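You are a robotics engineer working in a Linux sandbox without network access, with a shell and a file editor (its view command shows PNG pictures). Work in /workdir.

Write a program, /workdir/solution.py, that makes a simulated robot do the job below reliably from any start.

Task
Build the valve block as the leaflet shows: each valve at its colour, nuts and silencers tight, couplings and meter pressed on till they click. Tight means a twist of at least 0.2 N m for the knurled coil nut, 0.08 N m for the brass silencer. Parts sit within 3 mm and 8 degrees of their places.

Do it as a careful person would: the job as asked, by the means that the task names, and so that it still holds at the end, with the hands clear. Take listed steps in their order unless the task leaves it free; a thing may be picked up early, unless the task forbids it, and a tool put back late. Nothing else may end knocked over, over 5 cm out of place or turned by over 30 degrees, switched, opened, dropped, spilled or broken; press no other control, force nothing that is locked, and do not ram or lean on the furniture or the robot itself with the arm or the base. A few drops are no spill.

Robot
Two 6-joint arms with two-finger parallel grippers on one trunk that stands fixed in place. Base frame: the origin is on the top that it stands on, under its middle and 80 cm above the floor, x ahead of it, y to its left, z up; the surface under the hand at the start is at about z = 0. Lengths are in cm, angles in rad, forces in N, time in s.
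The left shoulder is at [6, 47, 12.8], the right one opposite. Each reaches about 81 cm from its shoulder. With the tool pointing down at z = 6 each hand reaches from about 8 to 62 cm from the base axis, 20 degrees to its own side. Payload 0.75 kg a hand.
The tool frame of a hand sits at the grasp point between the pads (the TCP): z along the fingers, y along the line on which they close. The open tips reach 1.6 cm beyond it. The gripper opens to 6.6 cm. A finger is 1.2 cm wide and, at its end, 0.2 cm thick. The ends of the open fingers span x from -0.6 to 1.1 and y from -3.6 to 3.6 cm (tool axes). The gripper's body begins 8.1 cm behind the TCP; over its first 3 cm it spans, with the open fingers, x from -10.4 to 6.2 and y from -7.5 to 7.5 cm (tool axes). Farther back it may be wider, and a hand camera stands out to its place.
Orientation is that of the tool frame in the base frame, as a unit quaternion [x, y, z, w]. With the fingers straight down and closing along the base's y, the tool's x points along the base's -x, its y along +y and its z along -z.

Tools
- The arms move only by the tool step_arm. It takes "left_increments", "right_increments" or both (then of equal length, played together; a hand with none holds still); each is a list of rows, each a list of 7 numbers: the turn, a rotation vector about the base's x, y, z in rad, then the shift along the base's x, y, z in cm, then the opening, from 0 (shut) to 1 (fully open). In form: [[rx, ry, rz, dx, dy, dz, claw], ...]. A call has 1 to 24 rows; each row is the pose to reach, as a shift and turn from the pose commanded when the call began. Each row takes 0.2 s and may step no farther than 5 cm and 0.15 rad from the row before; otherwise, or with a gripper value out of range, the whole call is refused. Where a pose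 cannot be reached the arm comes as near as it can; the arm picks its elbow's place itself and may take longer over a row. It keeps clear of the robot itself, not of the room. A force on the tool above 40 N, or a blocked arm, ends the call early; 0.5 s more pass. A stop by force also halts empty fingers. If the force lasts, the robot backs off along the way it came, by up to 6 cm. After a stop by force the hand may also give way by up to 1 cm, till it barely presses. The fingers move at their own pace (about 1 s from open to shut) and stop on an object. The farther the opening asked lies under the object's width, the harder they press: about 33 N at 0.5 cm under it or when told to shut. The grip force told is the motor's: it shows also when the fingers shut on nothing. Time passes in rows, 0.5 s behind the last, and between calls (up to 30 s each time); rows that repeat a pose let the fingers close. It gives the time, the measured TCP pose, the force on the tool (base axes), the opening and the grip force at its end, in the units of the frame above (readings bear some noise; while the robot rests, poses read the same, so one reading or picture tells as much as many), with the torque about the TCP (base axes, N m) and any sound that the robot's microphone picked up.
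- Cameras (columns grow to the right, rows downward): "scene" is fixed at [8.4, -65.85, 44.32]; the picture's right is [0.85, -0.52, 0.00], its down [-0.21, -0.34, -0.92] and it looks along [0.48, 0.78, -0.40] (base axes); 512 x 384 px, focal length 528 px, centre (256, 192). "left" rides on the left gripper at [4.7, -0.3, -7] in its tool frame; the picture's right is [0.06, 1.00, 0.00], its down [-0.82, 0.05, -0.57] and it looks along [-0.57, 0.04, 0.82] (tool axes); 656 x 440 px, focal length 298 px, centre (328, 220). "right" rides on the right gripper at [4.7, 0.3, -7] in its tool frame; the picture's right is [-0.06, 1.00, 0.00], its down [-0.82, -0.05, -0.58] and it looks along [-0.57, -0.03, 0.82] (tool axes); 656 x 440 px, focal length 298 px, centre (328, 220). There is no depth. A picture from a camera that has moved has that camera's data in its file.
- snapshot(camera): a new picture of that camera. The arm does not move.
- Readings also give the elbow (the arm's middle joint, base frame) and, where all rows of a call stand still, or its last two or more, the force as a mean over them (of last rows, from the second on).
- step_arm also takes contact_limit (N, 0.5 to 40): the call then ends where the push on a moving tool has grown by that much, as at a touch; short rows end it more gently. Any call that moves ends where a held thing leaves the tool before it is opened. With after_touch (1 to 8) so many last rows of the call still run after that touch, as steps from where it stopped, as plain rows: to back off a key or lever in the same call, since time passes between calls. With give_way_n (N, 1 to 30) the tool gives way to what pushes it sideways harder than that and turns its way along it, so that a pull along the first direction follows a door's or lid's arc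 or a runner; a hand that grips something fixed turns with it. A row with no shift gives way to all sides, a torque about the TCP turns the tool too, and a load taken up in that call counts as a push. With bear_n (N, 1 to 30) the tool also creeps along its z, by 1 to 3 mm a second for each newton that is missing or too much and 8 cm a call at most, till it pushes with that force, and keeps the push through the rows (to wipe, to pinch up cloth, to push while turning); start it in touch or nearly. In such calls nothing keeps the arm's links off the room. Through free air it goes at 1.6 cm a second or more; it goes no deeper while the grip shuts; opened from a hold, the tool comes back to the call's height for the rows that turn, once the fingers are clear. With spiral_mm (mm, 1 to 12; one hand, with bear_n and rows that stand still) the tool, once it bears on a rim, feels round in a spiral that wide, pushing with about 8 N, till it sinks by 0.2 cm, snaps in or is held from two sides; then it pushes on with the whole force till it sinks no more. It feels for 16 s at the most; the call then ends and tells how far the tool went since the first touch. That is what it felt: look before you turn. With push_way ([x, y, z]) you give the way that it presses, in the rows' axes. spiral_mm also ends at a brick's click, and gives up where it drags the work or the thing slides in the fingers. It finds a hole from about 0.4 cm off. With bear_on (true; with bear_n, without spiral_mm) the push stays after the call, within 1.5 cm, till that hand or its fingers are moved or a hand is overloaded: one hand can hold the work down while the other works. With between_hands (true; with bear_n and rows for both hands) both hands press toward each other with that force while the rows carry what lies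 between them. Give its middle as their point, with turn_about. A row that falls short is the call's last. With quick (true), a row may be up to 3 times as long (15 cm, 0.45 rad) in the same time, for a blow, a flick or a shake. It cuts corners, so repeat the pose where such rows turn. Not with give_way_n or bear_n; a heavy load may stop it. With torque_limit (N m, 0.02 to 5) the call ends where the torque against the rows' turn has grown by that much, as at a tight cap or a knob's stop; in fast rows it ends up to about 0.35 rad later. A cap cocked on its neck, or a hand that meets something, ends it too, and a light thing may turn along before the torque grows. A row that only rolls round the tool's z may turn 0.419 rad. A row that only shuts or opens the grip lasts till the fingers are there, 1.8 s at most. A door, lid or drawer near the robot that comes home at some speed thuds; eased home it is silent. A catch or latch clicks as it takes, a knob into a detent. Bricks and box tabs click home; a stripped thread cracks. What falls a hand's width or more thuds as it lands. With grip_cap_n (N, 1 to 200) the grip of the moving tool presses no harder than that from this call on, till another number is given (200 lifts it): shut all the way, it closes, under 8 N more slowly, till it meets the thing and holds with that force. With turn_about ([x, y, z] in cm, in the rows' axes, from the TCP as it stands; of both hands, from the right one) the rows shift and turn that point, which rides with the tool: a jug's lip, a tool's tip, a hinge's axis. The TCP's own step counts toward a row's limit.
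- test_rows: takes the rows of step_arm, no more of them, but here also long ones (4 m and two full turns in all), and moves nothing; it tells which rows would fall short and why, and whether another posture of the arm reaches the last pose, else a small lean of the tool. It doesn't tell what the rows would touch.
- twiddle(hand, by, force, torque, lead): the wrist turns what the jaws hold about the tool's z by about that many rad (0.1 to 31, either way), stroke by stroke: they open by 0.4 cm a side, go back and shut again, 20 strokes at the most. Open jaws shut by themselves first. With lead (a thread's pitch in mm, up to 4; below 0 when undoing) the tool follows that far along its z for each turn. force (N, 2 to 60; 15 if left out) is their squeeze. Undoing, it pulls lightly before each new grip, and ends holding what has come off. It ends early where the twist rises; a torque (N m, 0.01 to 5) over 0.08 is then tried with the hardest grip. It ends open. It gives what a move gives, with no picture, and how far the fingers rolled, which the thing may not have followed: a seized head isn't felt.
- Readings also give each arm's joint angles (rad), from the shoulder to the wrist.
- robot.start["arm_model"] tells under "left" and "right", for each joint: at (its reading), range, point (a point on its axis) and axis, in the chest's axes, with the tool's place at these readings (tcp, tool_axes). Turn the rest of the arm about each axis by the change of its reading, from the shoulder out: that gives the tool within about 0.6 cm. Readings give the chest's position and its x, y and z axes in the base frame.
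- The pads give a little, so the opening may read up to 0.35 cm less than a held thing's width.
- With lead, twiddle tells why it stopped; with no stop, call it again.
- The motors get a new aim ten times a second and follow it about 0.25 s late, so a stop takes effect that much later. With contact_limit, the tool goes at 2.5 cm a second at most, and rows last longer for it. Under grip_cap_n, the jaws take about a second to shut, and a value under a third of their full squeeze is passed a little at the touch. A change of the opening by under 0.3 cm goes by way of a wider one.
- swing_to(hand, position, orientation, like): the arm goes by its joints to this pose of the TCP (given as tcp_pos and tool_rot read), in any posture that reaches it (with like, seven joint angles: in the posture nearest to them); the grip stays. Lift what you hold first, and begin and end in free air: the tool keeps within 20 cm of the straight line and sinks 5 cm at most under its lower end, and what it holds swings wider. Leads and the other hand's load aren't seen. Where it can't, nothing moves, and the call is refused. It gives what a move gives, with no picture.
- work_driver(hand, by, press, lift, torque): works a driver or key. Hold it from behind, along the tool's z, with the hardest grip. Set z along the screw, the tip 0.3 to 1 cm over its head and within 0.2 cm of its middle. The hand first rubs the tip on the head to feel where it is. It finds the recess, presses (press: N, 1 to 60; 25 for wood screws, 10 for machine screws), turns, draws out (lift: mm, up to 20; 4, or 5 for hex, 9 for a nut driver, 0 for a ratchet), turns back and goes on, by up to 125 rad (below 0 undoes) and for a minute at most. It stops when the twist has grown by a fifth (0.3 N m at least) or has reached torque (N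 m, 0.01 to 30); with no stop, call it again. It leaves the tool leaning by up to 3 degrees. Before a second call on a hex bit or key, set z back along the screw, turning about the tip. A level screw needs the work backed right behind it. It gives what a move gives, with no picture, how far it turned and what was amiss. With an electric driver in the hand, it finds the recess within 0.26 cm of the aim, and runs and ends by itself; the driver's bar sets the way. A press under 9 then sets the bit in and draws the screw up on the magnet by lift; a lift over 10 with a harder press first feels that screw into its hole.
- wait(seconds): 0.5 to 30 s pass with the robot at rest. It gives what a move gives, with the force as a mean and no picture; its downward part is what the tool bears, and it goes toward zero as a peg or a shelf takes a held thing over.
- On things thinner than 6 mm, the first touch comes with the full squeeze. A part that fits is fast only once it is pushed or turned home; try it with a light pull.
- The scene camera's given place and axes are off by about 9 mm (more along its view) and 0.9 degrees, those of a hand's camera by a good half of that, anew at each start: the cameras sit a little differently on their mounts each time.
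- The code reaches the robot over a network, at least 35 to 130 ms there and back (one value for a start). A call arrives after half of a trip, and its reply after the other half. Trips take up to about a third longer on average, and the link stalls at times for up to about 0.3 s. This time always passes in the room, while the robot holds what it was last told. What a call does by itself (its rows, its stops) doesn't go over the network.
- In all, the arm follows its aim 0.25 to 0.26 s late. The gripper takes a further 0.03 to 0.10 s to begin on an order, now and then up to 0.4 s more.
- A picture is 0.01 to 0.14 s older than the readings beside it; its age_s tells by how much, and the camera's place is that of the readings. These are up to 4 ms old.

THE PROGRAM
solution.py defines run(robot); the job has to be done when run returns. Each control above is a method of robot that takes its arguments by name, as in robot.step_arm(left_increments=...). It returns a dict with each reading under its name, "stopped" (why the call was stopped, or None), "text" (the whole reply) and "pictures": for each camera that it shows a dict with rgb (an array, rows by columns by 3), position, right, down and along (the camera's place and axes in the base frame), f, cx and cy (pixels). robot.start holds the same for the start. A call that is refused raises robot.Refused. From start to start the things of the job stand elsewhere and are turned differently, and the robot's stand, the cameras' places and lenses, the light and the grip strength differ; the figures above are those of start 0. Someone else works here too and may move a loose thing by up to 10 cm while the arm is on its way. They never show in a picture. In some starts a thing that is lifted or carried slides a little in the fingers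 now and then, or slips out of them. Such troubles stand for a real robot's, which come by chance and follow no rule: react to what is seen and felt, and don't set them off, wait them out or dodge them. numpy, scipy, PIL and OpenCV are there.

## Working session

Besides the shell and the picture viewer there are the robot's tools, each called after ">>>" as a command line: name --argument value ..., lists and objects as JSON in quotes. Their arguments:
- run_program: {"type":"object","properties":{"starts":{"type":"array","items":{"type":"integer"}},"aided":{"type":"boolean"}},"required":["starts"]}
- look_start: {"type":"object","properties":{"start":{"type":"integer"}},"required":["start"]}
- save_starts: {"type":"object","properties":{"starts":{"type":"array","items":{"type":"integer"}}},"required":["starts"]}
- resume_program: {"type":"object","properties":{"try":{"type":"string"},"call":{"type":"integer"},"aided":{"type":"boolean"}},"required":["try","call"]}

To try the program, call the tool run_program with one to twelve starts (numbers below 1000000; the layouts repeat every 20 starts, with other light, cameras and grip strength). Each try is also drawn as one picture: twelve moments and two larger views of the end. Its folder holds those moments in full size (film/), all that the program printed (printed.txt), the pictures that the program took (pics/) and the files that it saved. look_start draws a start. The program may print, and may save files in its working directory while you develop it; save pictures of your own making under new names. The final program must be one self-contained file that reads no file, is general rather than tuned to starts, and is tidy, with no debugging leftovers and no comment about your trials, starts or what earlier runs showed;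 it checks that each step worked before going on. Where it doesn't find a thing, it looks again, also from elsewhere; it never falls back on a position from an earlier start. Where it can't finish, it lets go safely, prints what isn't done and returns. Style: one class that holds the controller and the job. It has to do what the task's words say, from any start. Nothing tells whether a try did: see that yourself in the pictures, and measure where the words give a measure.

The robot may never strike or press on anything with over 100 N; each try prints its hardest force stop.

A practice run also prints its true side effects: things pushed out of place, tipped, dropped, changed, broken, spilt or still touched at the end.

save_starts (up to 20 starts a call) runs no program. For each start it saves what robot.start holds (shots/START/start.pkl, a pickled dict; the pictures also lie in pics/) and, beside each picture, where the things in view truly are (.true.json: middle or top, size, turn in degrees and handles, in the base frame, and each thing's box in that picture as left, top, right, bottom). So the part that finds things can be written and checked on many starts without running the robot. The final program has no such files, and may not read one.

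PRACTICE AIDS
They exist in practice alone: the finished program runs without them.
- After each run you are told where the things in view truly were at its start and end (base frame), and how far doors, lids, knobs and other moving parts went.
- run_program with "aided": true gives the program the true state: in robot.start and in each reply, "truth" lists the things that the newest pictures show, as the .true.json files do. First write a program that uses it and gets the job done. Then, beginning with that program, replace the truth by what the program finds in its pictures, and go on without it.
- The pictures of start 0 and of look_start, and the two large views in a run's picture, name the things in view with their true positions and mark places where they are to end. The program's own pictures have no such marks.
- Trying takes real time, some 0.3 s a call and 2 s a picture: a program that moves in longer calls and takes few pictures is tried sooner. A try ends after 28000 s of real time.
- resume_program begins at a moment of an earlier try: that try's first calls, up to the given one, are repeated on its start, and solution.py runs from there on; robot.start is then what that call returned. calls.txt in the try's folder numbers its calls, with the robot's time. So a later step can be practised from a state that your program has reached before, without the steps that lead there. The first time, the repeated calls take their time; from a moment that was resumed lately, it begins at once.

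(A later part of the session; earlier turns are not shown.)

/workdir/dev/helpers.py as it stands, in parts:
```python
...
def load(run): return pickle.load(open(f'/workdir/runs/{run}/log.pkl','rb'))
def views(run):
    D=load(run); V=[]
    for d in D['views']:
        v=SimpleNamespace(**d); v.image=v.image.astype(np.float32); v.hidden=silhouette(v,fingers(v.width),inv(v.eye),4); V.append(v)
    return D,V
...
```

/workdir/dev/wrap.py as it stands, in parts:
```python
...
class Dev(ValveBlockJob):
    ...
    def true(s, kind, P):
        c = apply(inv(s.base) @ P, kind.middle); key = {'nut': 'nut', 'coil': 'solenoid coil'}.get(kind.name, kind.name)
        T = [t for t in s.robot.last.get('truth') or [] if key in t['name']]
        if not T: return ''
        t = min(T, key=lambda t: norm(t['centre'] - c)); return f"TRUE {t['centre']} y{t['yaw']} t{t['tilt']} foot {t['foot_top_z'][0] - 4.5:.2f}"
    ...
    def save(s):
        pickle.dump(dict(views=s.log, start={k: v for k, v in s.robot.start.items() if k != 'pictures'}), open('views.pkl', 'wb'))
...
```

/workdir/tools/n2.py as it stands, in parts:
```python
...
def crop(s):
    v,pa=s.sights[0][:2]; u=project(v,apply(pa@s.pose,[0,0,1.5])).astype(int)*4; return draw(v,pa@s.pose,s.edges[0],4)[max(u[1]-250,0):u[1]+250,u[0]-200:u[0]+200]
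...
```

View /tmp/a.png

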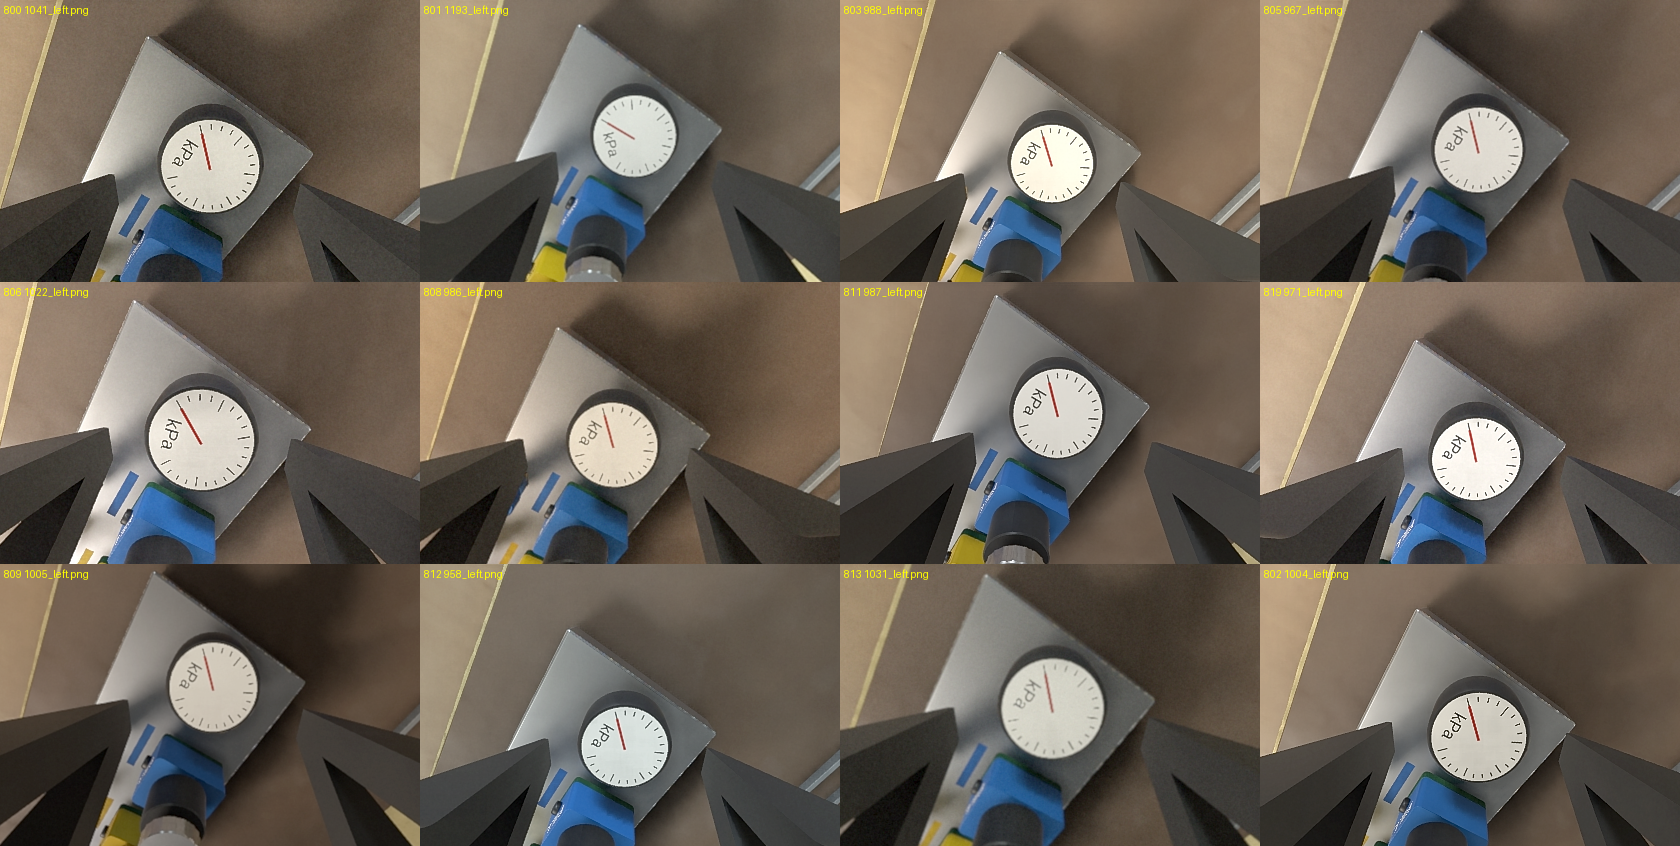

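View /tmp/b.png

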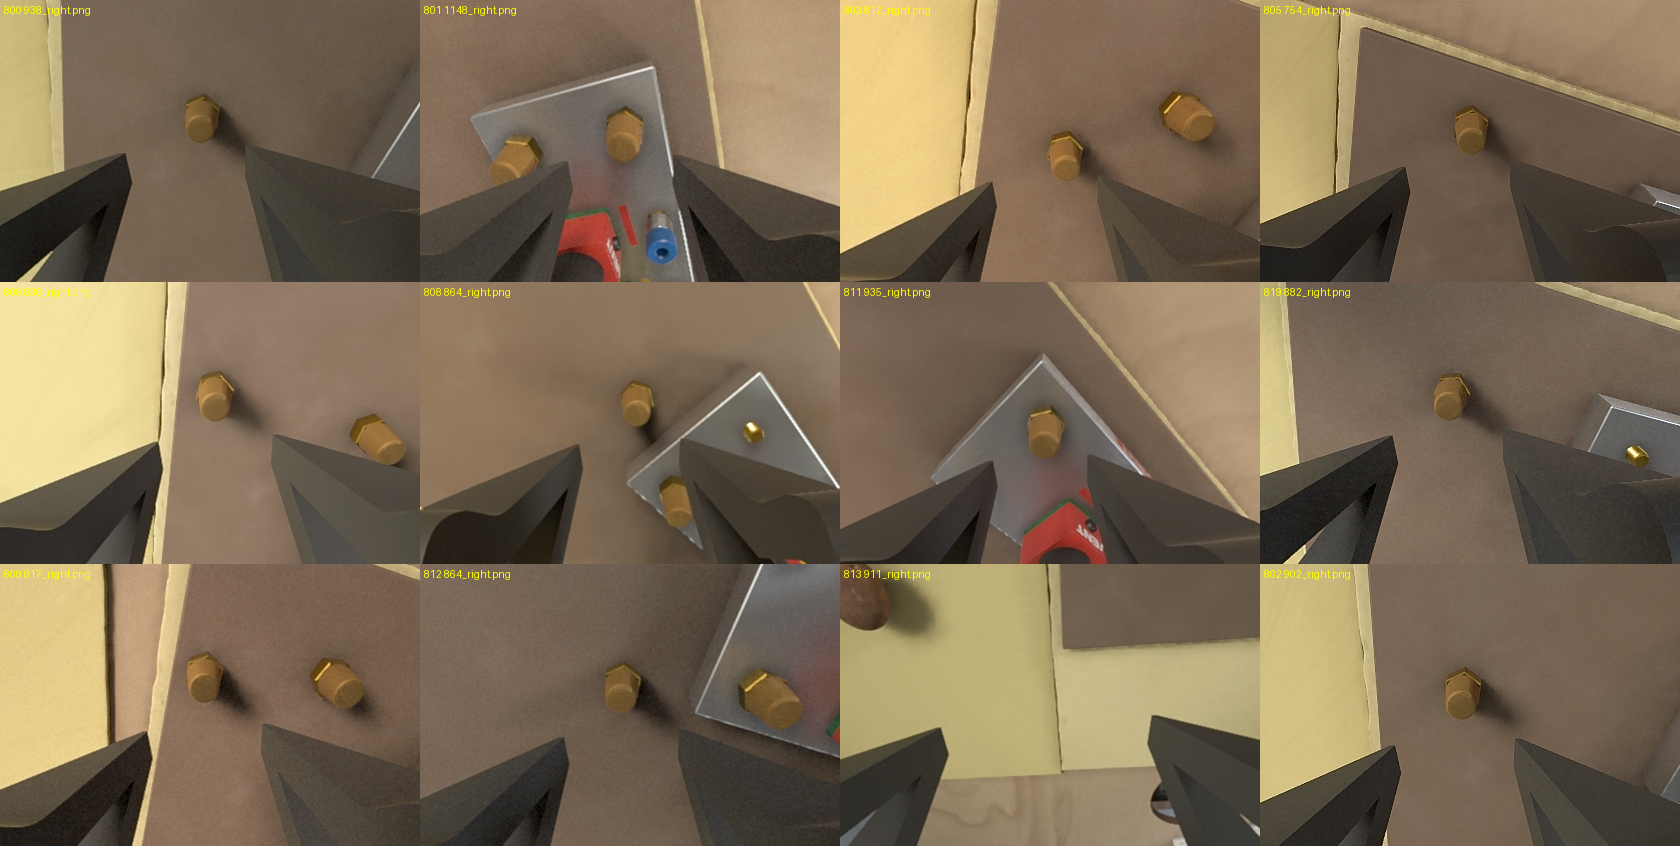

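```bash
cd /workdir; cat src/d_models.py; python - <<'E'
import glob, json
seen={}
for f in sorted(glob.glob('/workdir/shots/*/pics/*.true.json')+glob.glob('/workdir/shots/*/*.true.json')):
    s=int(f.split('/')[3]); d=json.load(open(f))
    T=d if isinstance(d,list) else d.get('things',d)
    for t in T:
        if 'meter' in t['name']: seen[s]={k:v for k,v in t.items() if k not in ('box',)}
for s in sorted(seen): print(s, seen[s].get('centre'), seen[s].get('yaw'), seen[s].get('tilt'))
print(seen[min(seen)])
E
```

```text
# ---------------------------------------------------------------- the things of the job

TIPS, PADS = 1.55, 1.0   # where the fingers end and where they hold, along the tool's z
FULL_OPENING = 6.6


def corners_of(model):
    return np.vstack([shape.points for shape in model])


def box(x0, x1, y0, y1, z0, z1, **looks):
    return body(rectangle(x0, x1, y0, y1, z0), rectangle(x0, x1, y0, y1, z1), **looks)


def cylinder(radius, z0, z1, x=0.0, y=0.0, corners=28, **looks):
    return body(ring(radius, z0, x, y, corners), ring(radius, z1, x, y, corners), **looks)


def bore(radius, height, x=0.0, tint="dark"):
    """Both mouths of a hole that runs through a part."""
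    return [face(ring(radius, height, x), tint), face(ring(radius, 0, x)[::-1], tint)]


def fingers(width):
    """The two fingers in tool axes."""
    wedge = [[0.89, -0.01, 1.53], [-0.1, -0.01, 1.53], [0.89, 0.16, 1.53], [-0.1, 0.16, 1.53],
             [-2.53, 0.68, -5.07], [2.57, 0.68, -5.07], [2.18, 3.17, -5.07], [-0.73, 3.17, -5.07]]
    knuckle = [ring(0.8, y, 2.27, -4.97, 12)[:, [0, 2, 1]] for y in (0.4, 2.9)]
    root = [[x, y, z] for x, z in ((2.6, -5), (-2.4, -4.6), (2.6, -6), (-2.4, -7)) for y in (0.6, 3.6)]
    return [body((np.array(points) + [0, width / 2, 0]) * [1, side, 1], tint="dark", weight=weight)
            for side in (-1, 1) for points, weight in ((wedge, 1), (np.vstack(knuckle), 0), (root, 0))]


def solid(model, extra=np.zeros((0, 3))):
    """The bodies of a model, merged for measuring gaps."""
    bodies = [shape for shape in model if shape.planes is not None]
    return SimpleNamespace(points=np.vstack([corners_of(bodies), extra]),
                           planes=np.vstack([shape.planes for shape in bodies]),
                           firsts=np.cumsum([0] + [len(shape.planes) for shape in bodies[:-1]]))


@cache
def gripper(width):
    """Fingers, camera and housing as a solid in tool axes."""
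    model = fingers(width)
    edges = [np.linspace(wedge.points[:4], wedge.points[[5, 4, 6, 7]], 10).reshape(-1, 3) for wedge in model[::3]]
    edges += [np.linspace((x, -7.5, -8.1), (x, 7.5, -8.1), 8) for x in (-10.4, 6.2)]
    camera = placed([box(-2.1, 2.1, -2.1, 2.1, -2.3, 0)], pose((0, -35 * DEG, 0), (4.7, 0, -7)))
    return solid(model + camera + [box(-10.4, 6.2, -7.5, 7.5, -11.1, -8.1)], np.vstack(edges))


def gap(moving, frame, fixed):
    """About how far a solid at this pose is from another; below zero where they overlap."""
    def distance(points, other):
        return np.maximum.reduceat(other.planes[:, :3] @ points.T + other.planes[:, 3:], other.firsts).min()

    return min(distance(apply(frame, moving.points), fixed), distance(apply(inv(frame), fixed.points), moving))


def plate(height, tint):
    """The shape that gaskets and valves share; x points to the dowel hole."""
    corners = [(1.7, 1.25), (-1.7, 1.25), (-1.7, -1.25), (1.7, -1.25)]
    rim = np.vstack([ring(0.35, 0, x, y, 16)[np.arange(4 * k, 4 * k + 5) % 16] for k, (x, y) in enumerate(corners)])
    return [body(rim, rim + UP * height, tint=tint), *bore(0.425, height), *bore(0.27, height, 1.36)]


def valve(tint):
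    button = body(*(ring(0.4, x, 0.9)[:, ::-1] for x in (-2.05, -2.3)), tint="dark", weight=0.3)
    return plate(2.6, tint) + [button]


def kind_of(name, hue, model, width, tips, steady, **marks):
    """A kind of part.

    The finger tips hold it at `tips` above its foot. Let go at a tilt of up to `steady` degrees, it drops
    back on its foot. A threaded part has the torque that makes it tight, and the pitch and turns of its thread.
    Brass in the hand's shadow has too little colour, so close-ups also try a model that takes any edge.
    """
    corners = corners_of(model)
    marks = {"round": True, "keyed": False, "clicks": False, "torque": 0, "spins": (0,), **marks}
    close_ups = [model] + [[shape._replace(tint="any") for shape in model]] * (hue == "brass")
    painted = corners_of([shape for shape in model if shape.tint == hue] or model)
    return SimpleNamespace(name=name, hue=hue, model=model, close_ups=close_ups, solid=solid(model), corners=corners,
                           painted=painted, middle=UP * corners[:, 2].max() / 2, width=width, tips=tips,
                           steady=steady * DEG, **marks)


SLIM = 2.0   # a part that is less wide doesn't stand on its head
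COLOUR_PLACES = {"blue": 6.0, "red": -6.0, "yellow": 0.0}
GASKET = kind_of("gasket", "green", plate(0.6, "green"), 3.2, -0.15, 50, round=False, keyed=True)
VALVES = {tint: kind_of(tint + " valve", tint, valve(tint), 3.2, 0.9, 35, round=False, keyed=True)
          for tint in COLOUR_PLACES}
COIL = kind_of("coil", "grey", [cylinder(1.48, 0.03, 2.57), face(ring(1.46, 2.58), weight=0.3),
                                face(ring(1.46, 0.02)[::-1], weight=0.3), *bore(0.425, 2.58)], 3.0, 0.9, 42)
NUT = kind_of("nut", "grey", [cylinder(1.265, 0.48, 1.44, weight=0.5), cylinder(0.78, 0, 0.48, weight=0.5),
                              face(ring(1.25, 1.45)), face(ring(1.255, 0.48)[::-1], weight=0.3),
                              face(ring(0.76, 0)[::-1], weight=0.5), *bore(0.425, 1.45, tint="any")],
              2.6, 0.45, 42, torque=0.2, pitch=0.125, turns=6)
COUPLING = kind_of("coupling", "blue", [cylinder(0.79, 1.5, 2.57, tint="blue"), cylinder(0.75, 0, 1.5, weight=0.2),
                                        *bore(0.29, 2.58)], 1.55, 1.0, 20, clicks=True)
SILENCER = kind_of("silencer", "brass", [body(ring(0.83, 0.9), ring(0.635, 2.8), ring(0.54, 2.95), tint="brass"),
                                         cylinder(0.93, 0, 0.9, corners=6, tint="brass"),
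                                         face(ring(0.93, 0.9, corners=6), weight=0.3)],
                   1.6, 1.2, 22, torque=0.08, pitch=0.09, turns=3, spins=(0, 20, 40))
METER = kind_of("meter", "grey", [cylinder(1.98, 1.4, 3.28, tint="dark"),
                                  cylinder(0.95, 0, 1.4, tint="brass", weight=0.5),
                                  face(ring(1.83, 3.29), "light", 2)], 3.95, 1.7, 15, keyed=True, clicks=True)

# The leaflet's steps in their order: the kind, the place of its foot, and the top of the peg that it goes over.
STUD_TOP, DOWEL_TOP, NIPPLE_TOP, PORT_TOP = 7.02, 1.16, 1.42, 0.81
Seat = namedtuple("Seat", "kind place peg")
SEATS = [*(Seat(GASKET, (0, y, 0), STUD_TOP) for y in COLOUR_PLACES.values()),
         *(Seat(VALVES[tint], (0, y, 0.6), STUD_TOP) for tint, y in COLOUR_PLACES.items()),
         *(Seat(COIL, (0, y, 3.2), STUD_TOP) for y in COLOUR_PLACES.values()),
         *(Seat(NUT, (0, y, 5.8), STUD_TOP) for y in COLOUR_PLACES.values()),
         *(Seat(COUPLING, (-4.6, y, 0.3), NIPPLE_TOP) for y in COLOUR_PLACES.values()),
         *(Seat(SILENCER, (x, -11.8, 0), PORT_TOP) for x in (1.1, -4.1)),
         Seat(METER, (-1.5, 11.8, 0.3), NIPPLE_TOP)]

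# What parts may rest on, as x0, x1, y0, y1 and the height of the top.
BLOCK, RACK = (-5.98, 2.98, -13.94, 13.94, 0), (9.8, 14.4, 9.5, 29.5, -1.5)
MAT, BOARD, TABLE = (-10.5, 15.5, -30, 30, -2.2), (-11.2, 32, -70, 41, -3.1), (-99, 99, -99, 99, -4.5)
MARK_X = -2.8


def outside(surface, points):
    x, y = np.transpose(points)[:2]
    return np.max([surface[0] - x, x - surface[1], surface[2] - y, y - surface[3]], 0)


def manifold():
    """The base of the valve block. Its frame, on the top face at the middle stud, is the job's frame."""
    model = [box(*BLOCK, -2.12, weight=0.05), face(rectangle(*BLOCK), weight=0.2)]
    for tint, y in COLOUR_PLACES.items():
        model += [face(rectangle(MARK_X - 0.25, MARK_X + 0.25, y - 1.5, y + 1.5, 0.01), tint),
                  face(rectangle(-1.93, -0.39, y - 2.1, y + 2.1, -6.01)[:, ::-1], tint),
                  body(ring(0.39, 0, 0, y), ring(0.39, STUD_TOP - 0.1, 0, y), ring(0.29, STUD_TOP, 0, y), weight=0.5),
                  cylinder(0.24, 0, DOWEL_TOP, 1.4, y, weight=0.5)]
    for kind, (x, y, _), peg in SEATS:
        if kind.clicks:
            model += [cylinder(0.69, 0, 0.3, x, y, 6, tint="brass"),
                      body(ring(0.32, 0.3, x, y), ring(0.32, 1.21, x, y), ring(0.21, peg, x, y), tint="brass")]
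        elif kind is SILENCER:
            model.append(cylinder(0.385, 0, peg, x, y, tint="brass"))
    return modelTraceback (most recent call last):
  File "<stdin>", line 9, in <module>
ValueError: min() iterable argument is empty
```

```bash
cd /workdir; ls; ls dev | head -60; grep -n "METER" src/*.py | cut -c1-170
```

```text
__pycache__
dev
hl.sh
mk.sh
pics
runs
shots
solution.py
src
start0
tools
tr.sh
__pycache__
all.py
ba.py
basic.py
ck.py
exp1.py
final_v10.py
final_v9.py
h.py
helpers.py
kin0.py
src_old
src_v1
src_v10
src_v2
src_v3
src_v4
src_v5
src_v6
src_v7
src_v8
src_v9
survey.pkl
vis0.py
wrap.py
x.py
src/d_models.py:107:METER = kind_of("meter", "grey", [cylinder(1.98, 1.4, 3.28, tint="dark"),
src/d_models.py:120:         Seat(METER, (-1.5, 11.8, 0.3), NIPPLE_TOP)]
src/g_stock.py:36:            frame = at(*middle[:2], found.level, 0 if kind is METER else yaw_of(frame))
src/g_stock.py:174:                cost += self.crowding(room + (-0.6 if seat.kind is METER else 0.3))
src/h_work.py:340:        spins = [0, np.pi / 2, -np.pi / 2] if seat.kind is METER else [0]
```

```bash
cd /workdir; find shots pics start0 -name "*.true.json" | wc -l; find shots pics -name "*.true.json" | head -3; python - <<'E'
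import glob, json, pickle, collections
import numpy as np
seen=collections.defaultdict(set)
for f in glob.glob('/workdir/runs/*/views.pkl'):
    try: d=pickle.load(open(f,'rb'))
    except Exception as e: continue
    s=int(f.split('start')[-1].split('/')[0])
    for v in d['views'][:40]:
        for t in v.get('truth') or []:
            if 'meter' in t['name']: seen[s%20].add((tuple(np.round(t['centre'],0)),t['yaw'],t['tilt'])); ex=t
for s in sorted(seen): print(s, sorted(seen[s])[:4])
print(ex)
E
ls start0/pics; python - <<'E'
from PIL import Image
import glob
fs=sorted(glob.glob('/workdir/runs/028_start801/pics/*.png'),key=lambda f:int(f.split('/')[-1].split('_')[0]))
print([f.split('/')[-1] for f in fs[:12]], [f.split('/')[-1] for f in fs[-14:]])
M=Image.new('RGB',(4*437,3*293))
for i,f in enumerate(fs[3:7]+fs[-8:]):
    M.paste(Image.open(f).convert('RGB').resize((437,293)),((i%4)*437,(i//4)*293))
M.save('/tmp/a.png')
E
```

```text
60
shots/3/pics/000_scene.true.json
shots/3/pics/000_right.true.json
shots/3/pics/000_left.true.json
000_left.json
000_left.png
000_right.json
000_right.png
000_scene.json
000_scene.png
['000_scene.png', '000_left.png', '000_right.png', '003_left.png', '006_left.png', '008_left.png', '010_left.png', '012_left.png', '015_left.png', '019_right.png', '021_right.png', '023_right.png'] ['1123_right.png', '1138_right.png', '1141_right.png', '1148_right.png', '1151_left.png', '1157_left.png', '1161_left.png', '1164_left.png', '1167_left.png', '1176_left.png', '1179_left.png', '1186_left.png', '1190_left.png', '1193_left.png']Traceback (most recent call last):
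  File "<stdin>", line 12, in <module>
NameError: name 'ex' is not defined. Did you mean: 'hex'?
```

View /tmp/a.png

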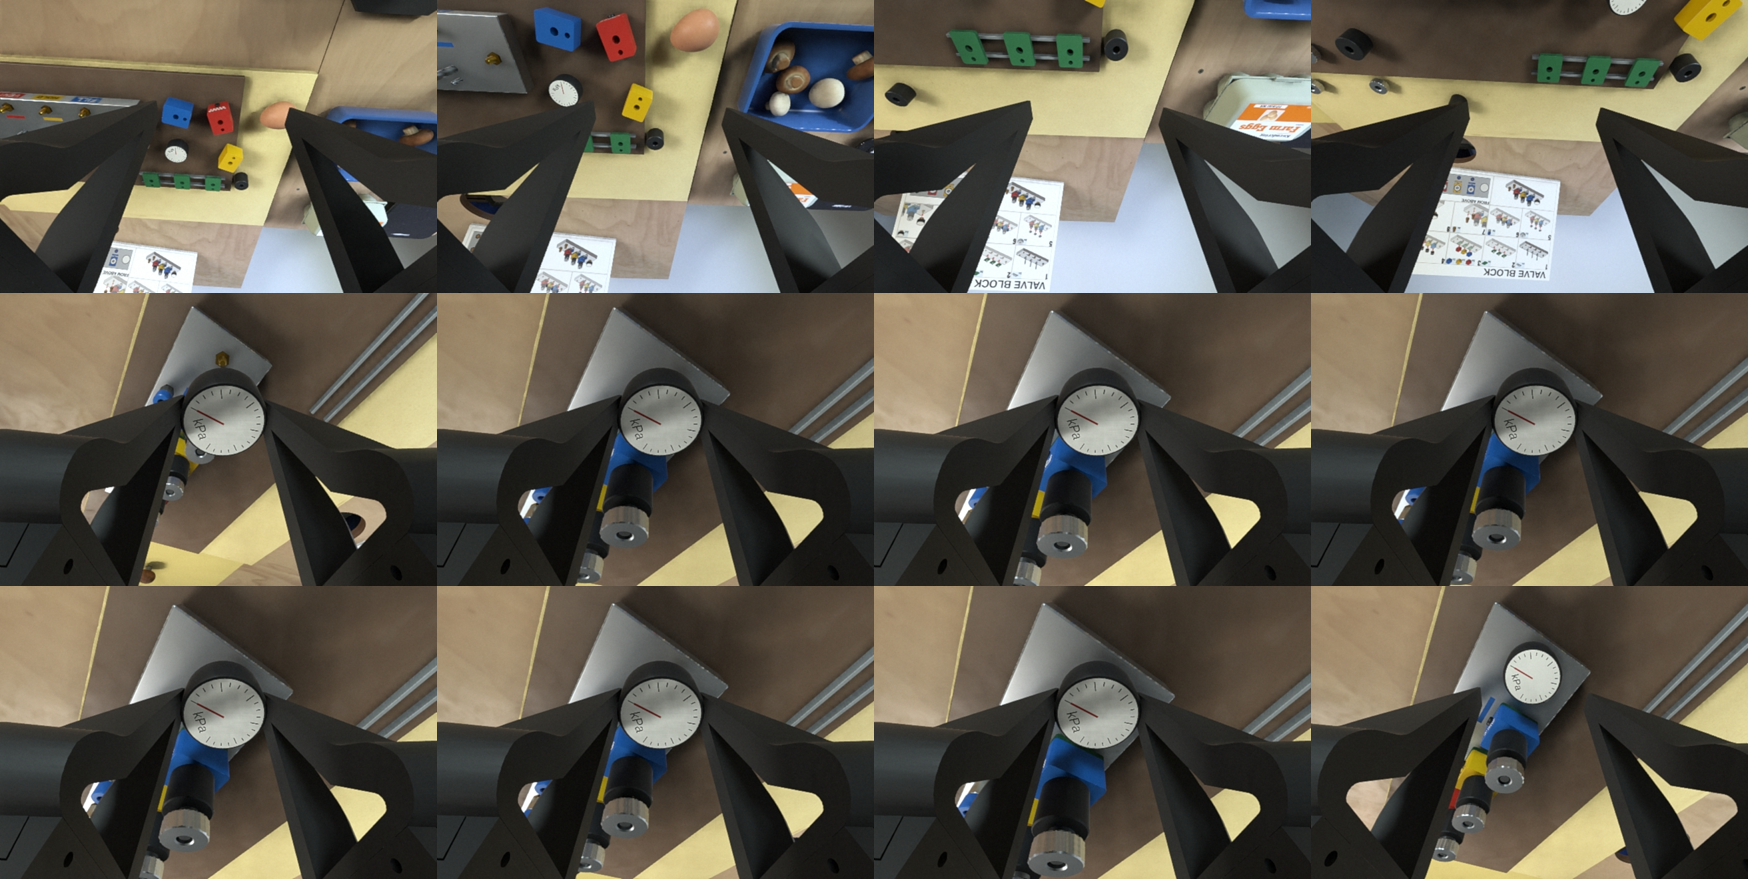

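```bash
cd /workdir; python - <<'E'
from PIL import Image
import glob, numpy as np
M=Image.new('RGB',(1700,1000))
im=Image.open('runs/028_start801/film/00_0s.png').convert('RGB'); print(im.size)
a=Image.open('runs/028_start801/pics/000_scene.png').convert('RGB')
M.paste(a.crop((0,50,220,280)).resize((880,920),Image.LANCZOS),(0,0))
b=Image.open('runs/028_start801/pics/012_left.png').convert('RGB')
for k,f in enumerate(['006_left','010_left']):
    c=Image.open(f'runs/028_start801/pics/{f}.png').convert('RGB')
    box=(150,100,230,180) if k==0 else (230,255,450,400)
    c=c.crop(box); c=c.resize((c.width*(5 if k==0 else 3),c.height*(5 if k==0 else 3)),Image.LANCZOS)
    M.paste(c if k==0 else c.rotate(180),(900,k*420))
c=Image.open('runs/028_start801/pics/010_left.png').convert('RGB')
M.save('/tmp/a.png')
E
cat shots/3/pics/000_left.true.json | head -c 1500; ls pics | head
```

```text
(640, 400)
{"time_s": 0.0, "things": [{"name": "valve gasket", "centre": [47.0, 36.0, 3.3], "size": [3.2, 4.1, 0.6], "yaw": -90.0, "tilt": 0, "foot_top_z": [3.0, 3.6], "box": [233, 125, 267, 165]}, {"name": "blue valve", "centre": [33.5, 29.0, 3.6], "size": [3.2, 4.1, 2.6], "yaw": -90.0, "tilt": 0, "foot_top_z": [2.3, 4.9], "box": [126, 0, 180, 12]}, {"name": "solenoid coil", "centre": [53.5, -3.8, 2.7], "size": [3.0, 3.0, 2.6], "yaw": 1.0, "tilt": 0, "foot_top_z": [1.4, 4.0]}, {"name": "valve gasket", "centre": [47.0, 29.5, 3.3], "size": [3.2, 4.1, 0.6], "yaw": -90.0, "tilt": 0, "foot_top_z": [3.0, 3.6], "box": [168, 122, 207, 163]}, {"name": "yellow valve", "centre": [41.5, 44.6, 2.7], "size": [3.2, 4.1, 2.6], "yaw": -162.0, "tilt": 0, "foot_top_z": [1.4, 4.0], "box": [311, 71, 358, 118]}, {"name": "solenoid coil", "centre": [53.3, 7.0, 2.7], "size": [3.0, 3.0, 2.6], "yaw": -33.0, "tilt":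 0, "foot_top_z": [1.4, 4.0], "box": [0, 169, 19, 200]}, {"name": "valve gasket", "centre": [47.0, 23.0, 3.3], "size": [3.2, 4.1, 0.6], "yaw": -90.0, "tilt": 0, "foot_top_z": [3.0, 3.6], "box": [100, 118, 146, 160]}, {"name": "red valve", "centre": [34.0, 37.2, 3.6], "size": [3.2, 4.1, 2.6], "yaw": -44.0, "tilt": 0, "foot_top_z": [2.3, 4.9], "box": [230, 0, 285, 31]}, {"name": "solenoid coil", "centre": [53.2, 22.1, 2.7], "size": [3.0, 3.0, 2.6], "yaw": -99.0, "tilt": 0, "foot_top_z": [1.4, 4.0], "box": [114, 173, 153, 206]}, {"name": "knurled coil nut", "centre": [44.3, -2.8, 3.0], "size": [2.6, 2.6,
```

View /tmp/a.png

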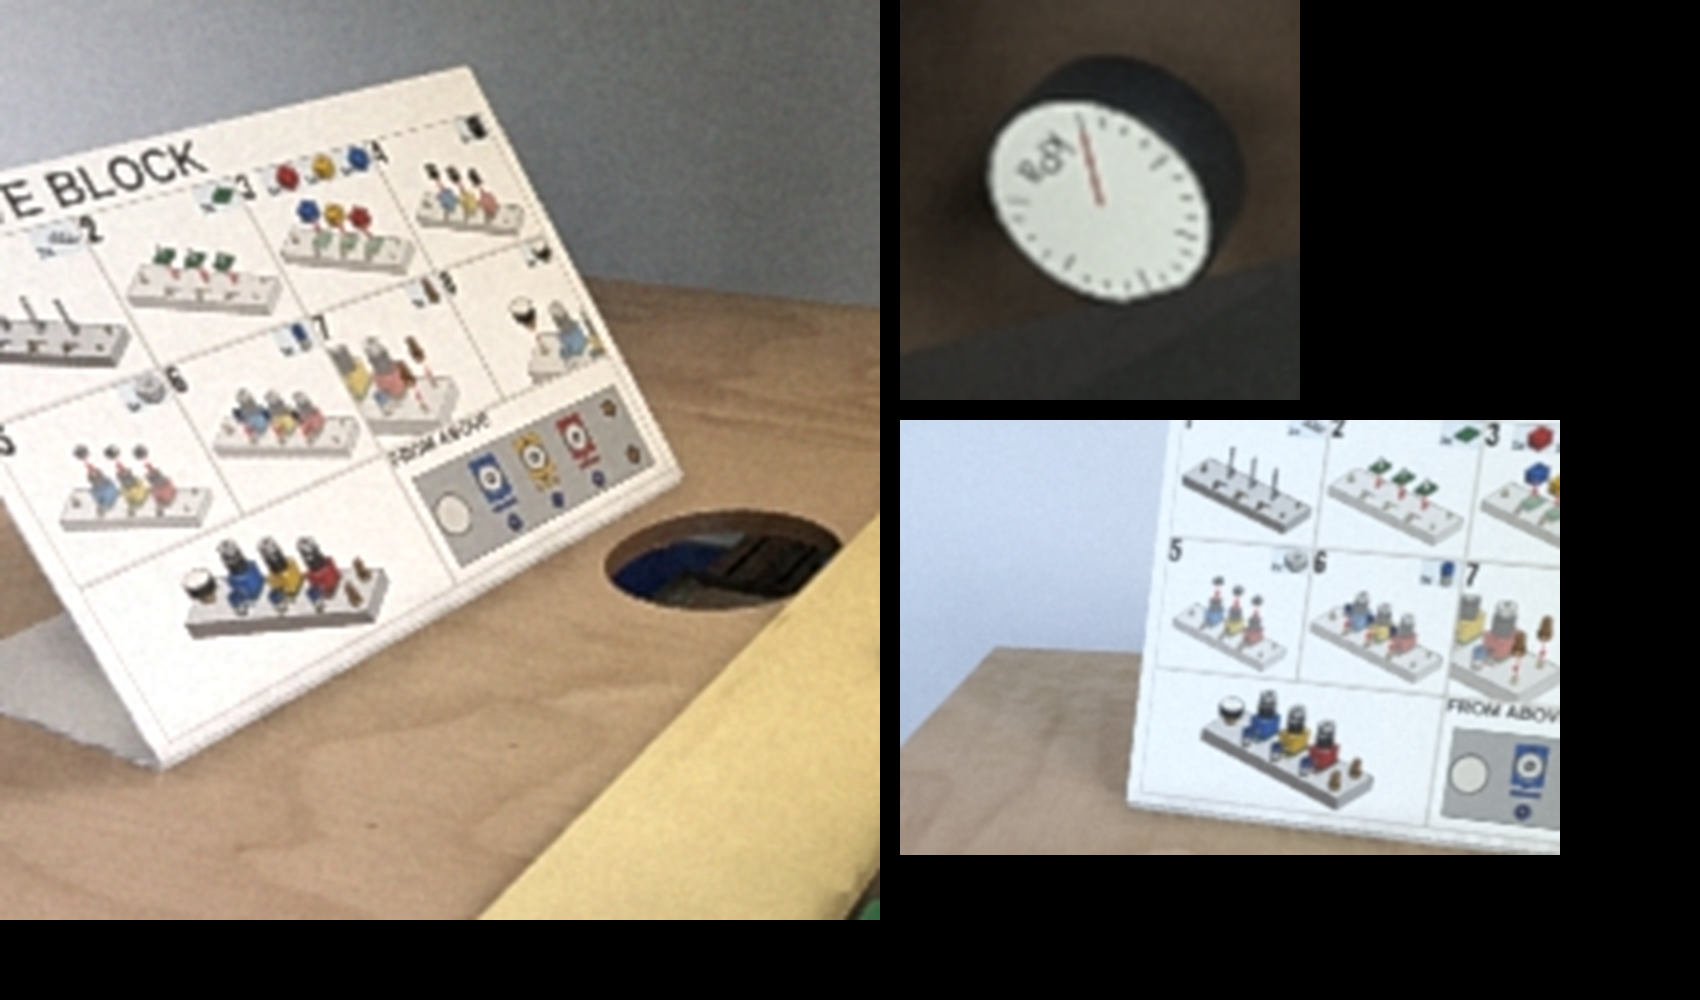

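```bash
cd /workdir; cat src/b_fit.py | sed -n 1,168p; cat dev/ck.py
```

```text
# ---------------------------------------------------------------- outlines in pictures

# A model is a list of convex shapes. A body shows its outline and hides what is behind it,
# a face shows its rim from the front. The tint is what a shape has more of than its surroundings.
Shape = namedtuple("Shape", "points tint weight planes")
TINTS = {"any": (0, 0, 0), "red": (1, -.7, -.3), "yellow": (.5, .5, -1), "blue": (-1, 0, 1),
         "green": (-.8, 1, -.2), "brass": (.7, .3, -1), "dark": (-.4, -.4, -.4), "light": (.4, .4, .4)}


def body(*layers, tint="any", weight=1.0):
    points = np.vstack(layers)
    return Shape(points, tint, weight, np.unique(ConvexHull(points).equations.round(5), axis=0))


def face(points, tint="any", weight=1.0):
    return Shape(np.array(points, float), tint, weight, None)


def ring(radius, z, x=0.0, y=0.0, corners=28):
    angle = np.arange(corners) * 2 * np.pi / corners
    return np.c_[x + radius * np.cos(angle), y + radius * np.sin(angle), np.full(corners, z)]


def rectangle(x0, x1, y0, y1, z):
    return np.array([[x0, y0, z], [x1, y0, z], [x1, y1, z], [x0, y1, z]], float)


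def placed(model, frame, weight=1.0):
    result = []
    for shape in model:
        planes = None if shape.planes is None else shape.planes @ inv(frame)
        result.append(Shape(apply(frame, shape.points), shape.tint, shape.weight * weight, planes))
    return result


def project(view, points):
    return points[..., :2] / np.maximum(points[..., 2:], 0.3) * view.focal + view.centre


def silhouette(view, model, frame, grow=0):
    """The pixels that a model covers; frame is its pose in the camera's axes."""
    mask = np.zeros(view.image.shape[:2], np.uint8)
    for shape in model:
        points = apply(frame, shape.points)
        if points[:, 2].max() > 1:
            cv2.fillConvexPoly(mask, cv2.convexHull(project(view, points).round().astype(np.int32)), 1)
    return cv2.dilate(mask, np.ones((2 * grow + 1,) * 2)) > 0


def behind(planes, eye, points):
    """Which points a convex body hides from the eye."""
    start = planes[:, :3] @ eye + planes[:, 3] - 0.02
    rate = (points - eye) @ planes[:, :3].T + 1e-12
    enter = np.where(rate < 0, -start / rate, 0).max(1)
    leave = np.where(rate > 0, -start / rate, 1).min(1)
    return (enter < leave) & (enter < 0.993)


def outline(view, model, frame, hidden=None):
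    """Points on a model's visible edges, with their normals in the picture, tints and weights."""
    eye = inv(frame)[:3, 3]
    rows = [np.zeros((0, 10))]
    for index, shape in enumerate(model):
        corners = shape.points
        seen = apply(frame, corners)
        if shape.weight == 0 or seen[:, 2].min() < 1:
            continue
        if shape.planes is None:
            normal = np.cross(corners[1] - corners[0], corners[2] - corners[1])
            if normal @ (eye - corners[0]) < 0.15 * norm(normal) * norm(eye - corners[0]):
                continue
        pixels = project(view, seen)
        first = cv2.convexHull(pixels.astype(np.float32), returnPoints=False).ravel()
        second = np.roll(first, -1)
        lengths = norm(pixels[second] - pixels[first], axis=1)
        ends = np.r_[0, np.cumsum(lengths)]
        along = np.arange(1.5, ends[-1], max(3, ends[-1] / 250))
        side = np.searchsorted(ends, along) - 1
        a, b = first[side], second[side]
        share = (along - ends[side]) / lengths[side]
        share = share * seen[a, 2] / (share * seen[a, 2] + (1 - share) * seen[b, 2])
        points = corners[a] + share[:, None] * (corners[b] - corners[a])
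        normals = (pixels[b] - pixels[a])[:, ::-1] * [1, -1] / lengths[side, None]
        normals *= np.sign(np.sum(normals * (pixels[a] - pixels.mean(0)), 1))[:, None]
        rows.append(np.c_[points, normals, np.tile([*TINTS[shape.tint], shape.weight, index], (len(a), 1))])
    rows = np.vstack(rows)
    pixels = project(view, apply(frame, rows[:, :3])).round().astype(int)
    inside = np.all((pixels > 3) & (pixels < np.array(view.image.shape[1::-1]) - 4), 1)
    if hidden is not None:
        inside[inside] = ~hidden[pixels[inside, 1], pixels[inside, 0]]
    rows = rows[inside]
    for index, shape in enumerate(model):
        if shape.planes is not None:
            rows = rows[~behind(shape.planes, eye, rows[:, :3]) | (rows[:, 9] == index)]
    return SimpleNamespace(points=rows[:, :3], normals=rows[:, 3:5], tints=rows[:, 5:8],
                           weights=rows[:, 8], shapes=rows[:, 9].astype(int))


def edge_strength(drops, tints):
    """How well the drops in colour from inside to outside suit each edge's tint."""
    return np.where(tints.any(1)[:, None], np.einsum("nsc,nc->ns", drops, tints),
                    0.6 * np.sqrt(np.einsum("nsc,nsc->ns", drops, drops)))


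def nearest_edges(view, pixels, normals, tints, reach):
    """How far along each normal the best edge lies, and how strong it is."""
    steps = np.arange(-reach - 1, reach + 1.01, 0.5)
    profile = 0
    for aside in (-1, 0, 1):
        grid = pixels[:, None] + steps[:, None] * normals[:, None] + aside * (normals[:, ::-1] * [1, -1])[:, None]
        profile = profile + cv2.remap(view.image, grid.astype(np.float32), None, cv2.INTER_LINEAR,
                                      borderMode=cv2.BORDER_REPLICATE) / 3
    drop, steps = profile[:, :-2] - profile[:, 2:], steps[1:-1]
    strength = edge_strength(drop, tints)
    middle = strength[:, 1:-1]
    merit = np.where((middle >= strength[:, 2:]) & (middle > strength[:, :-2]),
                     middle * np.exp(-0.8 * (steps[1:-1] / reach) ** 2), -1)
    best, every = merit.argmax(1) + 1, np.arange(len(pixels))
    before, peak, after = (strength[every, best + k] for k in (-1, 0, 1))
    shift = np.clip(0.5 * (before - after) / np.minimum(before - 2 * peak + after, -1e-6), -0.5, 0.5)
    return steps[best] + 0.5 * shift, np.where(merit.max(1) > 0, peak, 0)


def fit(sights, model, guess, spread, reaches=(10, 6, 4, 3, 2), start=None, axes=np.eye(4)):
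    """Moves a model till its edges lie on those of the pictures.

    A sight is (view, pose of the guess's parent frame in the camera, mask of hidden pixels).
    The spread says how far the pose may lie from the guess, as a twist in axes that ride with the model.
    """
    frame = guess if start is None else start
    scaled = np.kron(np.eye(2), axes[:3, :3].T)
    scaled[3:, :3] = axes[:3, :3].T @ np.cross(np.eye(3), axes[:3, 3]).T
    scaled /= np.array(spread)[:, None]
    prior = scaled.T @ scaled
    result = SimpleNamespace(pose=frame, score=0.0, count=0, information=prior, edges=[])
    for reach in reaches:
        found = []
        for view, parent, hidden in sights:
            edges = outline(view, model, parent @ frame, hidden)
            if len(edges.points):
                pixels = project(view, apply(parent @ frame, edges.points))
                shift, strength = nearest_edges(view, pixels, edges.normals, edges.tints, reach)
                edges.goal = np.sum(pixels * edges.normals, 1) + shift
                edges.sharp = np.clip((strength - 1.5) / 5, 0, 1)
                found.append((view, parent, edges))
        if not found:
            return result
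        for step in range(4):
            information, pull = prior.copy(), prior @ twist(np.eye(4), inv(frame) @ guess)
            for view, parent, edges in found:
                seen = apply(parent @ frame, edges.points)
                edges.miss = edges.goal - np.sum(project(view, seen) * edges.normals, 1)
                slope = np.c_[edges.normals, -np.sum(edges.normals * seen[:, :2], 1) / seen[:, 2]]
                slope = slope * view.focal / seen[:, 2:] @ (parent @ frame)[:3, :3]
                slope = np.c_[np.cross(edges.points, slope), slope]
                trust = edges.weights * edges.sharp / (1 + (edges.miss / max(0.6, reach / (1.5 + step))) ** 2) ** 2
                information += slope.T @ (slope * trust[:, None])
                pull += slope.T @ (trust * edges.miss)
            change = np.linalg.solve(information, pull)
            frame = frame @ pose(change[:3], change[3:])
    result.edges = [edges for _, _, edges in found]
    weights = np.concatenate([edges.weights for edges in result.edges])
    hits = np.concatenate([edges.sharp / (1 + (edges.miss / 1.1) ** 4) for edges in result.edges])
    result.pose, result.information, result.count = frame, information, weights.sum()
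    result.score = weights @ hits / (weights.sum() + 5)
    return result
"loads a checkpoint into a job without a robot"
exec(open('/workdir/dev/h.py').read())
_w=open('/workdir/dev/wrap.py').read(); exec(_w[:_w.index('class Dev(')])
def job(run,c):
    d=Up(open(f'/workdir/runs/{run}/c{c}.pkl','rb')).load(); J=ValveBlockJob.__new__(ValveBlockJob); vars(J).update(d); J.failed_grips=[]; J.rests=[]; return J
```

```bash
cd /workdir; sed -n 95,253p src/e_find.py; grep -l "> look_again .*kind=meter" runs/*/trace.txt | tr '\n' ' '
```

```text
    """
    cell, sums, corners = 0.2, 0, kind.painted
    grid = np.dstack(np.meshgrid(*(np.arange(-side / 2, side / 2, cell) + mid for side, mid in zip(size, middle))))
    floor = np.where(outside(BLOCK, grid).T < 0, BLOCK[4], MAT[4]) - 0.3
    grid = np.dstack([grid, floor + (corners[:, 2].max() + corners[:, 2].mean()) / 2]).astype(np.float32)
    for view in views:
        seen = cv2.transform(grid, inv(view.camera)[:3])
        pixels = project(view, seen).astype(np.float32)
        known = [shape for shape in scene if kind.hue in ("grey", shape.tint)]
        clear, sure = ~silhouette(view, known, inv(view.camera), 4), likeness(view, kind.hue, pixels)
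        if kind.hue == "grey":
            top = cv2.erode(silhouette(view, scene[1:2], inv(view.camera)).astype(np.uint8), np.ones((9, 9))) > 0
            top &= ~silhouette(view, scene[2:], inv(view.camera), 5)
            clear, sure = clear | top, np.where(sampled(top, pixels), sampled(roughness(view), pixels), sure)
        weight = sampled(clear & ~view.hidden, pixels) / np.sum(seen ** 2, 2) ** 3
        sums = sums + np.array([sure * weight, weight])
    share = sums[0] / np.maximum(sums[1], 1e-20)
    radius = norm(corners[:, :2], axis=1).max() / cell
    response = cv2.GaussianBlur(share, (0, 0), 0.6 * radius) - cv2.GaussianBlur(share, (0, 0), 1.5 * radius)
    peaks = (response == cv2.dilate(response, np.ones((2 * int(radius) + 1,) * 2))) & (response > 0.22)
    return grid[peaks][np.argsort(-response[peaks])].astype(float)


def attitudes(kind):
    """The turns in which a kind may lie: first the likely ones, then the rest."""
    def turned(count, *tilts):
        return [at(yaw=k * 2 * np.pi / count) @ pose(np.array(tilt) * DEG) for tilt in tilts for k in range(count)]

    if not kind.round:
        return turned(24, (0, 0, 0)), turned(20, (90, 0, 0), (-90, 0, 0), (0, 90, 0), (0, -90, 0))
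    standing = [at(yaw=yaw * DEG) for yaw in kind.spins]
    inverted = turned(1, (0, 180, 0)) if kind.width > SLIM else []
    return standing, turned(8, (0, 22, 0)) + turned(20, (0, 50, 0), (0, 90, 0)) + inverted


def foot_of(kind, frame):
    return apply(frame, kind.corners)[:, 2].min()


def rested(view, kind, frame, level):
    """Slides a part along the line of sight till it rests on a level."""
    ray = apply(frame, kind.middle) - view.camera[:3, 3]
    return at(*ray * (level - foot_of(kind, frame)) / ray[2]) @ frame


def snapped(view, kind, frame, span):
    """Shifts a part across the picture, by up to span, to where it meets the most edges; gives their share too."""
    seen = inv(view.camera) @ frame
    edges = outline(view, kind.model, seen, view.hidden)
    if len(edges.points) < 12:
        return 0.0, frame
    scale = view.focal / apply(seen, kind.middle)[2]
    shifts = np.mgrid[-span:span:11j, -span:span:11j].reshape(2, -1).T
    pixels = project(view, apply(seen, edges.points[::2]))[:, None] + shifts * scale
    inner, outer = (cv2.remap(view.image, (pixels + side * edges.normals[::2, None]).astype(np.float32), None,
                              cv2.INTER_LINEAR, borderMode=cv2.BORDER_REPLICATE) for side in (-1.5, 1.5))
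    strength = edge_strength(inner - outer, edges.tints[::2]).clip(0)
    shares = edges.weights[::2] @ (strength / (strength + 12)) / edges.weights[::2].sum()
    return shares.max(), at(*view.camera[:3, :2] @ shifts[shares.argmax()]) @ frame


def collar_on_top(view, seen):
    """How clearly a nut shows a step on the face that should be its plain top; seen is its pose in the camera."""
    if seen[:3, 2] @ seen[:3, 3] > -0.45 * norm(seen[:3, 3]):
        return 0
    pixels = project(view, apply(seen, [ring(radius, 1.45) for radius in np.linspace(0.65, 1.1, 6)])).astype(np.float32)
    brightness = np.log(cv2.remap(view.image, pixels, None, cv2.INTER_LINEAR).mean(2) + 20)
    return max(0, np.quantile(np.ptp(brightness, axis=0) * sampled(~view.hidden, pixels).all(0), 0.7) - 0.14)


def merit_of(view, kind, found):
    """Rates a fit by its edges, and by the kind's hue lying inside its outline and not round it."""
    seen = inv(view.camera) @ found.pose
    scale = view.focal / apply(seen, kind.middle)[2]
    steps = np.arange(-36, 37) * scale / 10
    pixels = (np.dstack(np.meshgrid(steps, steps)) + project(view, apply(seen, kind.middle))).astype(np.float32)
    patch = SimpleNamespace(image=pixels, focal=view.focal * 10 / scale,
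                            centre=(view.centre - pixels[0, 0]) * 10 / scale)
    clear = sampled(~view.hidden, pixels)
    hue = likeness(view, kind.hue, pixels) * clear
    inside = silhouette(patch, [face(kind.painted)], seen)
    around = silhouette(patch, kind.model, seen, 5) & ~silhouette(patch, kind.model, seen, 1)
    filled = hue[inside].sum() / (clear[inside].sum() + 1)
    spilt = 0.04 if kind.hue == "grey" and found.level == BLOCK[4] else hue[around].sum() / (hue[inside].sum() + 1)
    return found.score * min(1, 0.2 + filled) / (1 + 5 * spilt + 4 * found.inverted)


def fit_resting(view, kind, guess, level, reaches, model=None):
    """Fits a part that rests on a level. From close by, its size corrects the height a little."""
    guess = rested(view, kind, guess, level)
    found = fit([(view, inv(view.camera), view.hidden)], model or kind.model, guess, [0.06, 0.06, 0.2, 0.3, 0.3, 0.03],
                reaches, axes=pose(guess[:3, :3].T, kind.middle))
    found.level = level
    found.inverted = collar_on_top(view, inv(view.camera) @ found.pose) if kind is NUT else 0
    found.merit = merit_of(view, kind, found)
    return found


def right_way_round(view, kind, found):
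    """Tries a fit end for end, and that of a lying part also the other side up, as only the holes tell these apart."""
    lying = tilt_of(found.pose) > 60 * DEG
    turns = [] if kind.round else np.pi * np.eye(3)[0 if lying else 2:]
    others = [fit_resting(view, kind, found.pose @ pose(turn, kind.middle) @ at(*-kind.middle), found.level, (4, 3, 2))
              for turn in turns]
    return max([found, *others], key=MERIT)


def identify(view, kind, spot, levels, thorough=True):
    """The best fit of a kind at a spot. Other attitudes are tried where the upright one leaves doubt."""
    reach = round(view.focal / norm(spot - view.camera[:3, 3]) * 0.15) + 2
    patch = at(z=-(kind.painted[:, 2].max() + kind.painted[:, 2].min()) / 2)

    def best_of(guesses, span, keep):
        starts = [(*snapped(view, kind, rested(view, kind, guess, level), span), level)
                  for guess, level in product(guesses, levels)]
        starts = sorted(starts, key=lambda start: -start[0])[:keep]
        fits = [fit_resting(view, kind, guess, level, (reach, 3)) for _, guess, level in starts]
        fits += [fit_resting(view, kind, found.pose @ pose((np.pi, 0, 0), UP * 1.92), found.level, (reach, 3))
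                 for found in fits if found.inverted > 0.05]
        fits.sort(key=lambda found: -found.merit)
        return max((fit_resting(view, kind, found.pose, found.level, (3, 2)) for found in fits[:3]), key=MERIT)

    def polished(best):
        for _ in range(3):
            middle = at(*apply(best.pose, kind.middle))
            nudges = [pose(step * 13 * DEG) for step in np.r_[np.eye(3), -np.eye(3), np.zeros((1, 3))]]
            other = best_of([middle @ nudge @ inv(middle) @ best.pose for nudge in nudges], 0.3, 5)
            if other.merit < best.merit + 0.02:
                break
            best = other
        return best

    likely, unlikely = ([at(*spot) @ turn @ patch for turn in turns] for turns in attitudes(kind))
    best = best_of(likely, 0.45, 6)
    if thorough and best.merit < 0.85:
        best = polished(best)
    if thorough and best.merit < 0.7:
        other = polished(best_of(unlikely, 0.6, 12))
        if other.merit > best.merit + 0.04:
            best = other
    return right_way_round(view, kind, best)


def recognise(view, kind, frame, level):
    """The fit of a part that still lies as it is known to, or None. Edges will do here, as glare can spoil the hue."""
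    found = fit_resting(view, kind, snapped(view, kind, frame, 0.8)[1], level, (8, 4, 3, 2))
    found = right_way_round(view, kind, found)
    found.merit = max(found.merit, 0.85 * found.score / (1 + 4 * found.inverted))
    return found if found.merit > 0.52 else None


def close_up(view, kind, frame, level):
    """The fit of a part that should be between the open fingers, at about this pose."""
    for starts in (np.zeros((1, 3)), np.vstack([np.zeros(3), ring(0.6, 0, corners=6)])):
        found = max((fit_resting(view, kind, at(*start) @ frame @ at(yaw=spin * DEG), level, CLOSE_REACHES, model)
                     for start, spin, model in product(starts, kind.spins, kind.close_ups)), key=SCORE)
        if found.score > 0.55:
            break
    return found
runs/017_start206/trace.txt runs/017_start211/trace.txt runs/017_start216/trace.txt runs/018_start311/trace.txt runs/020_start501/trace.txt runs/020_start504/trace.txt runs/020_start509/trace.txt runs/020_start510/trace.txt runs/020_start512/trace.txt runs/020_start514/trace.txt runs/020_start515/trace.txt runs/020_start516/trace.txt runs/020_start517/trace.txt runs/020_start518/trace.txt runs/022_start600/trace.txt runs/022_start601/trace.txt runs/022_start602/trace.txt runs/022_start603/trace.txt runs/022_start605/trace.txt runs/022_start606/trace.txt runs/022_start607/trace.txt runs/022_start608/trace.txt runs/022_start611/trace.txt runs/022_start613/trace.txt runs/022_start619/trace.txt 
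```

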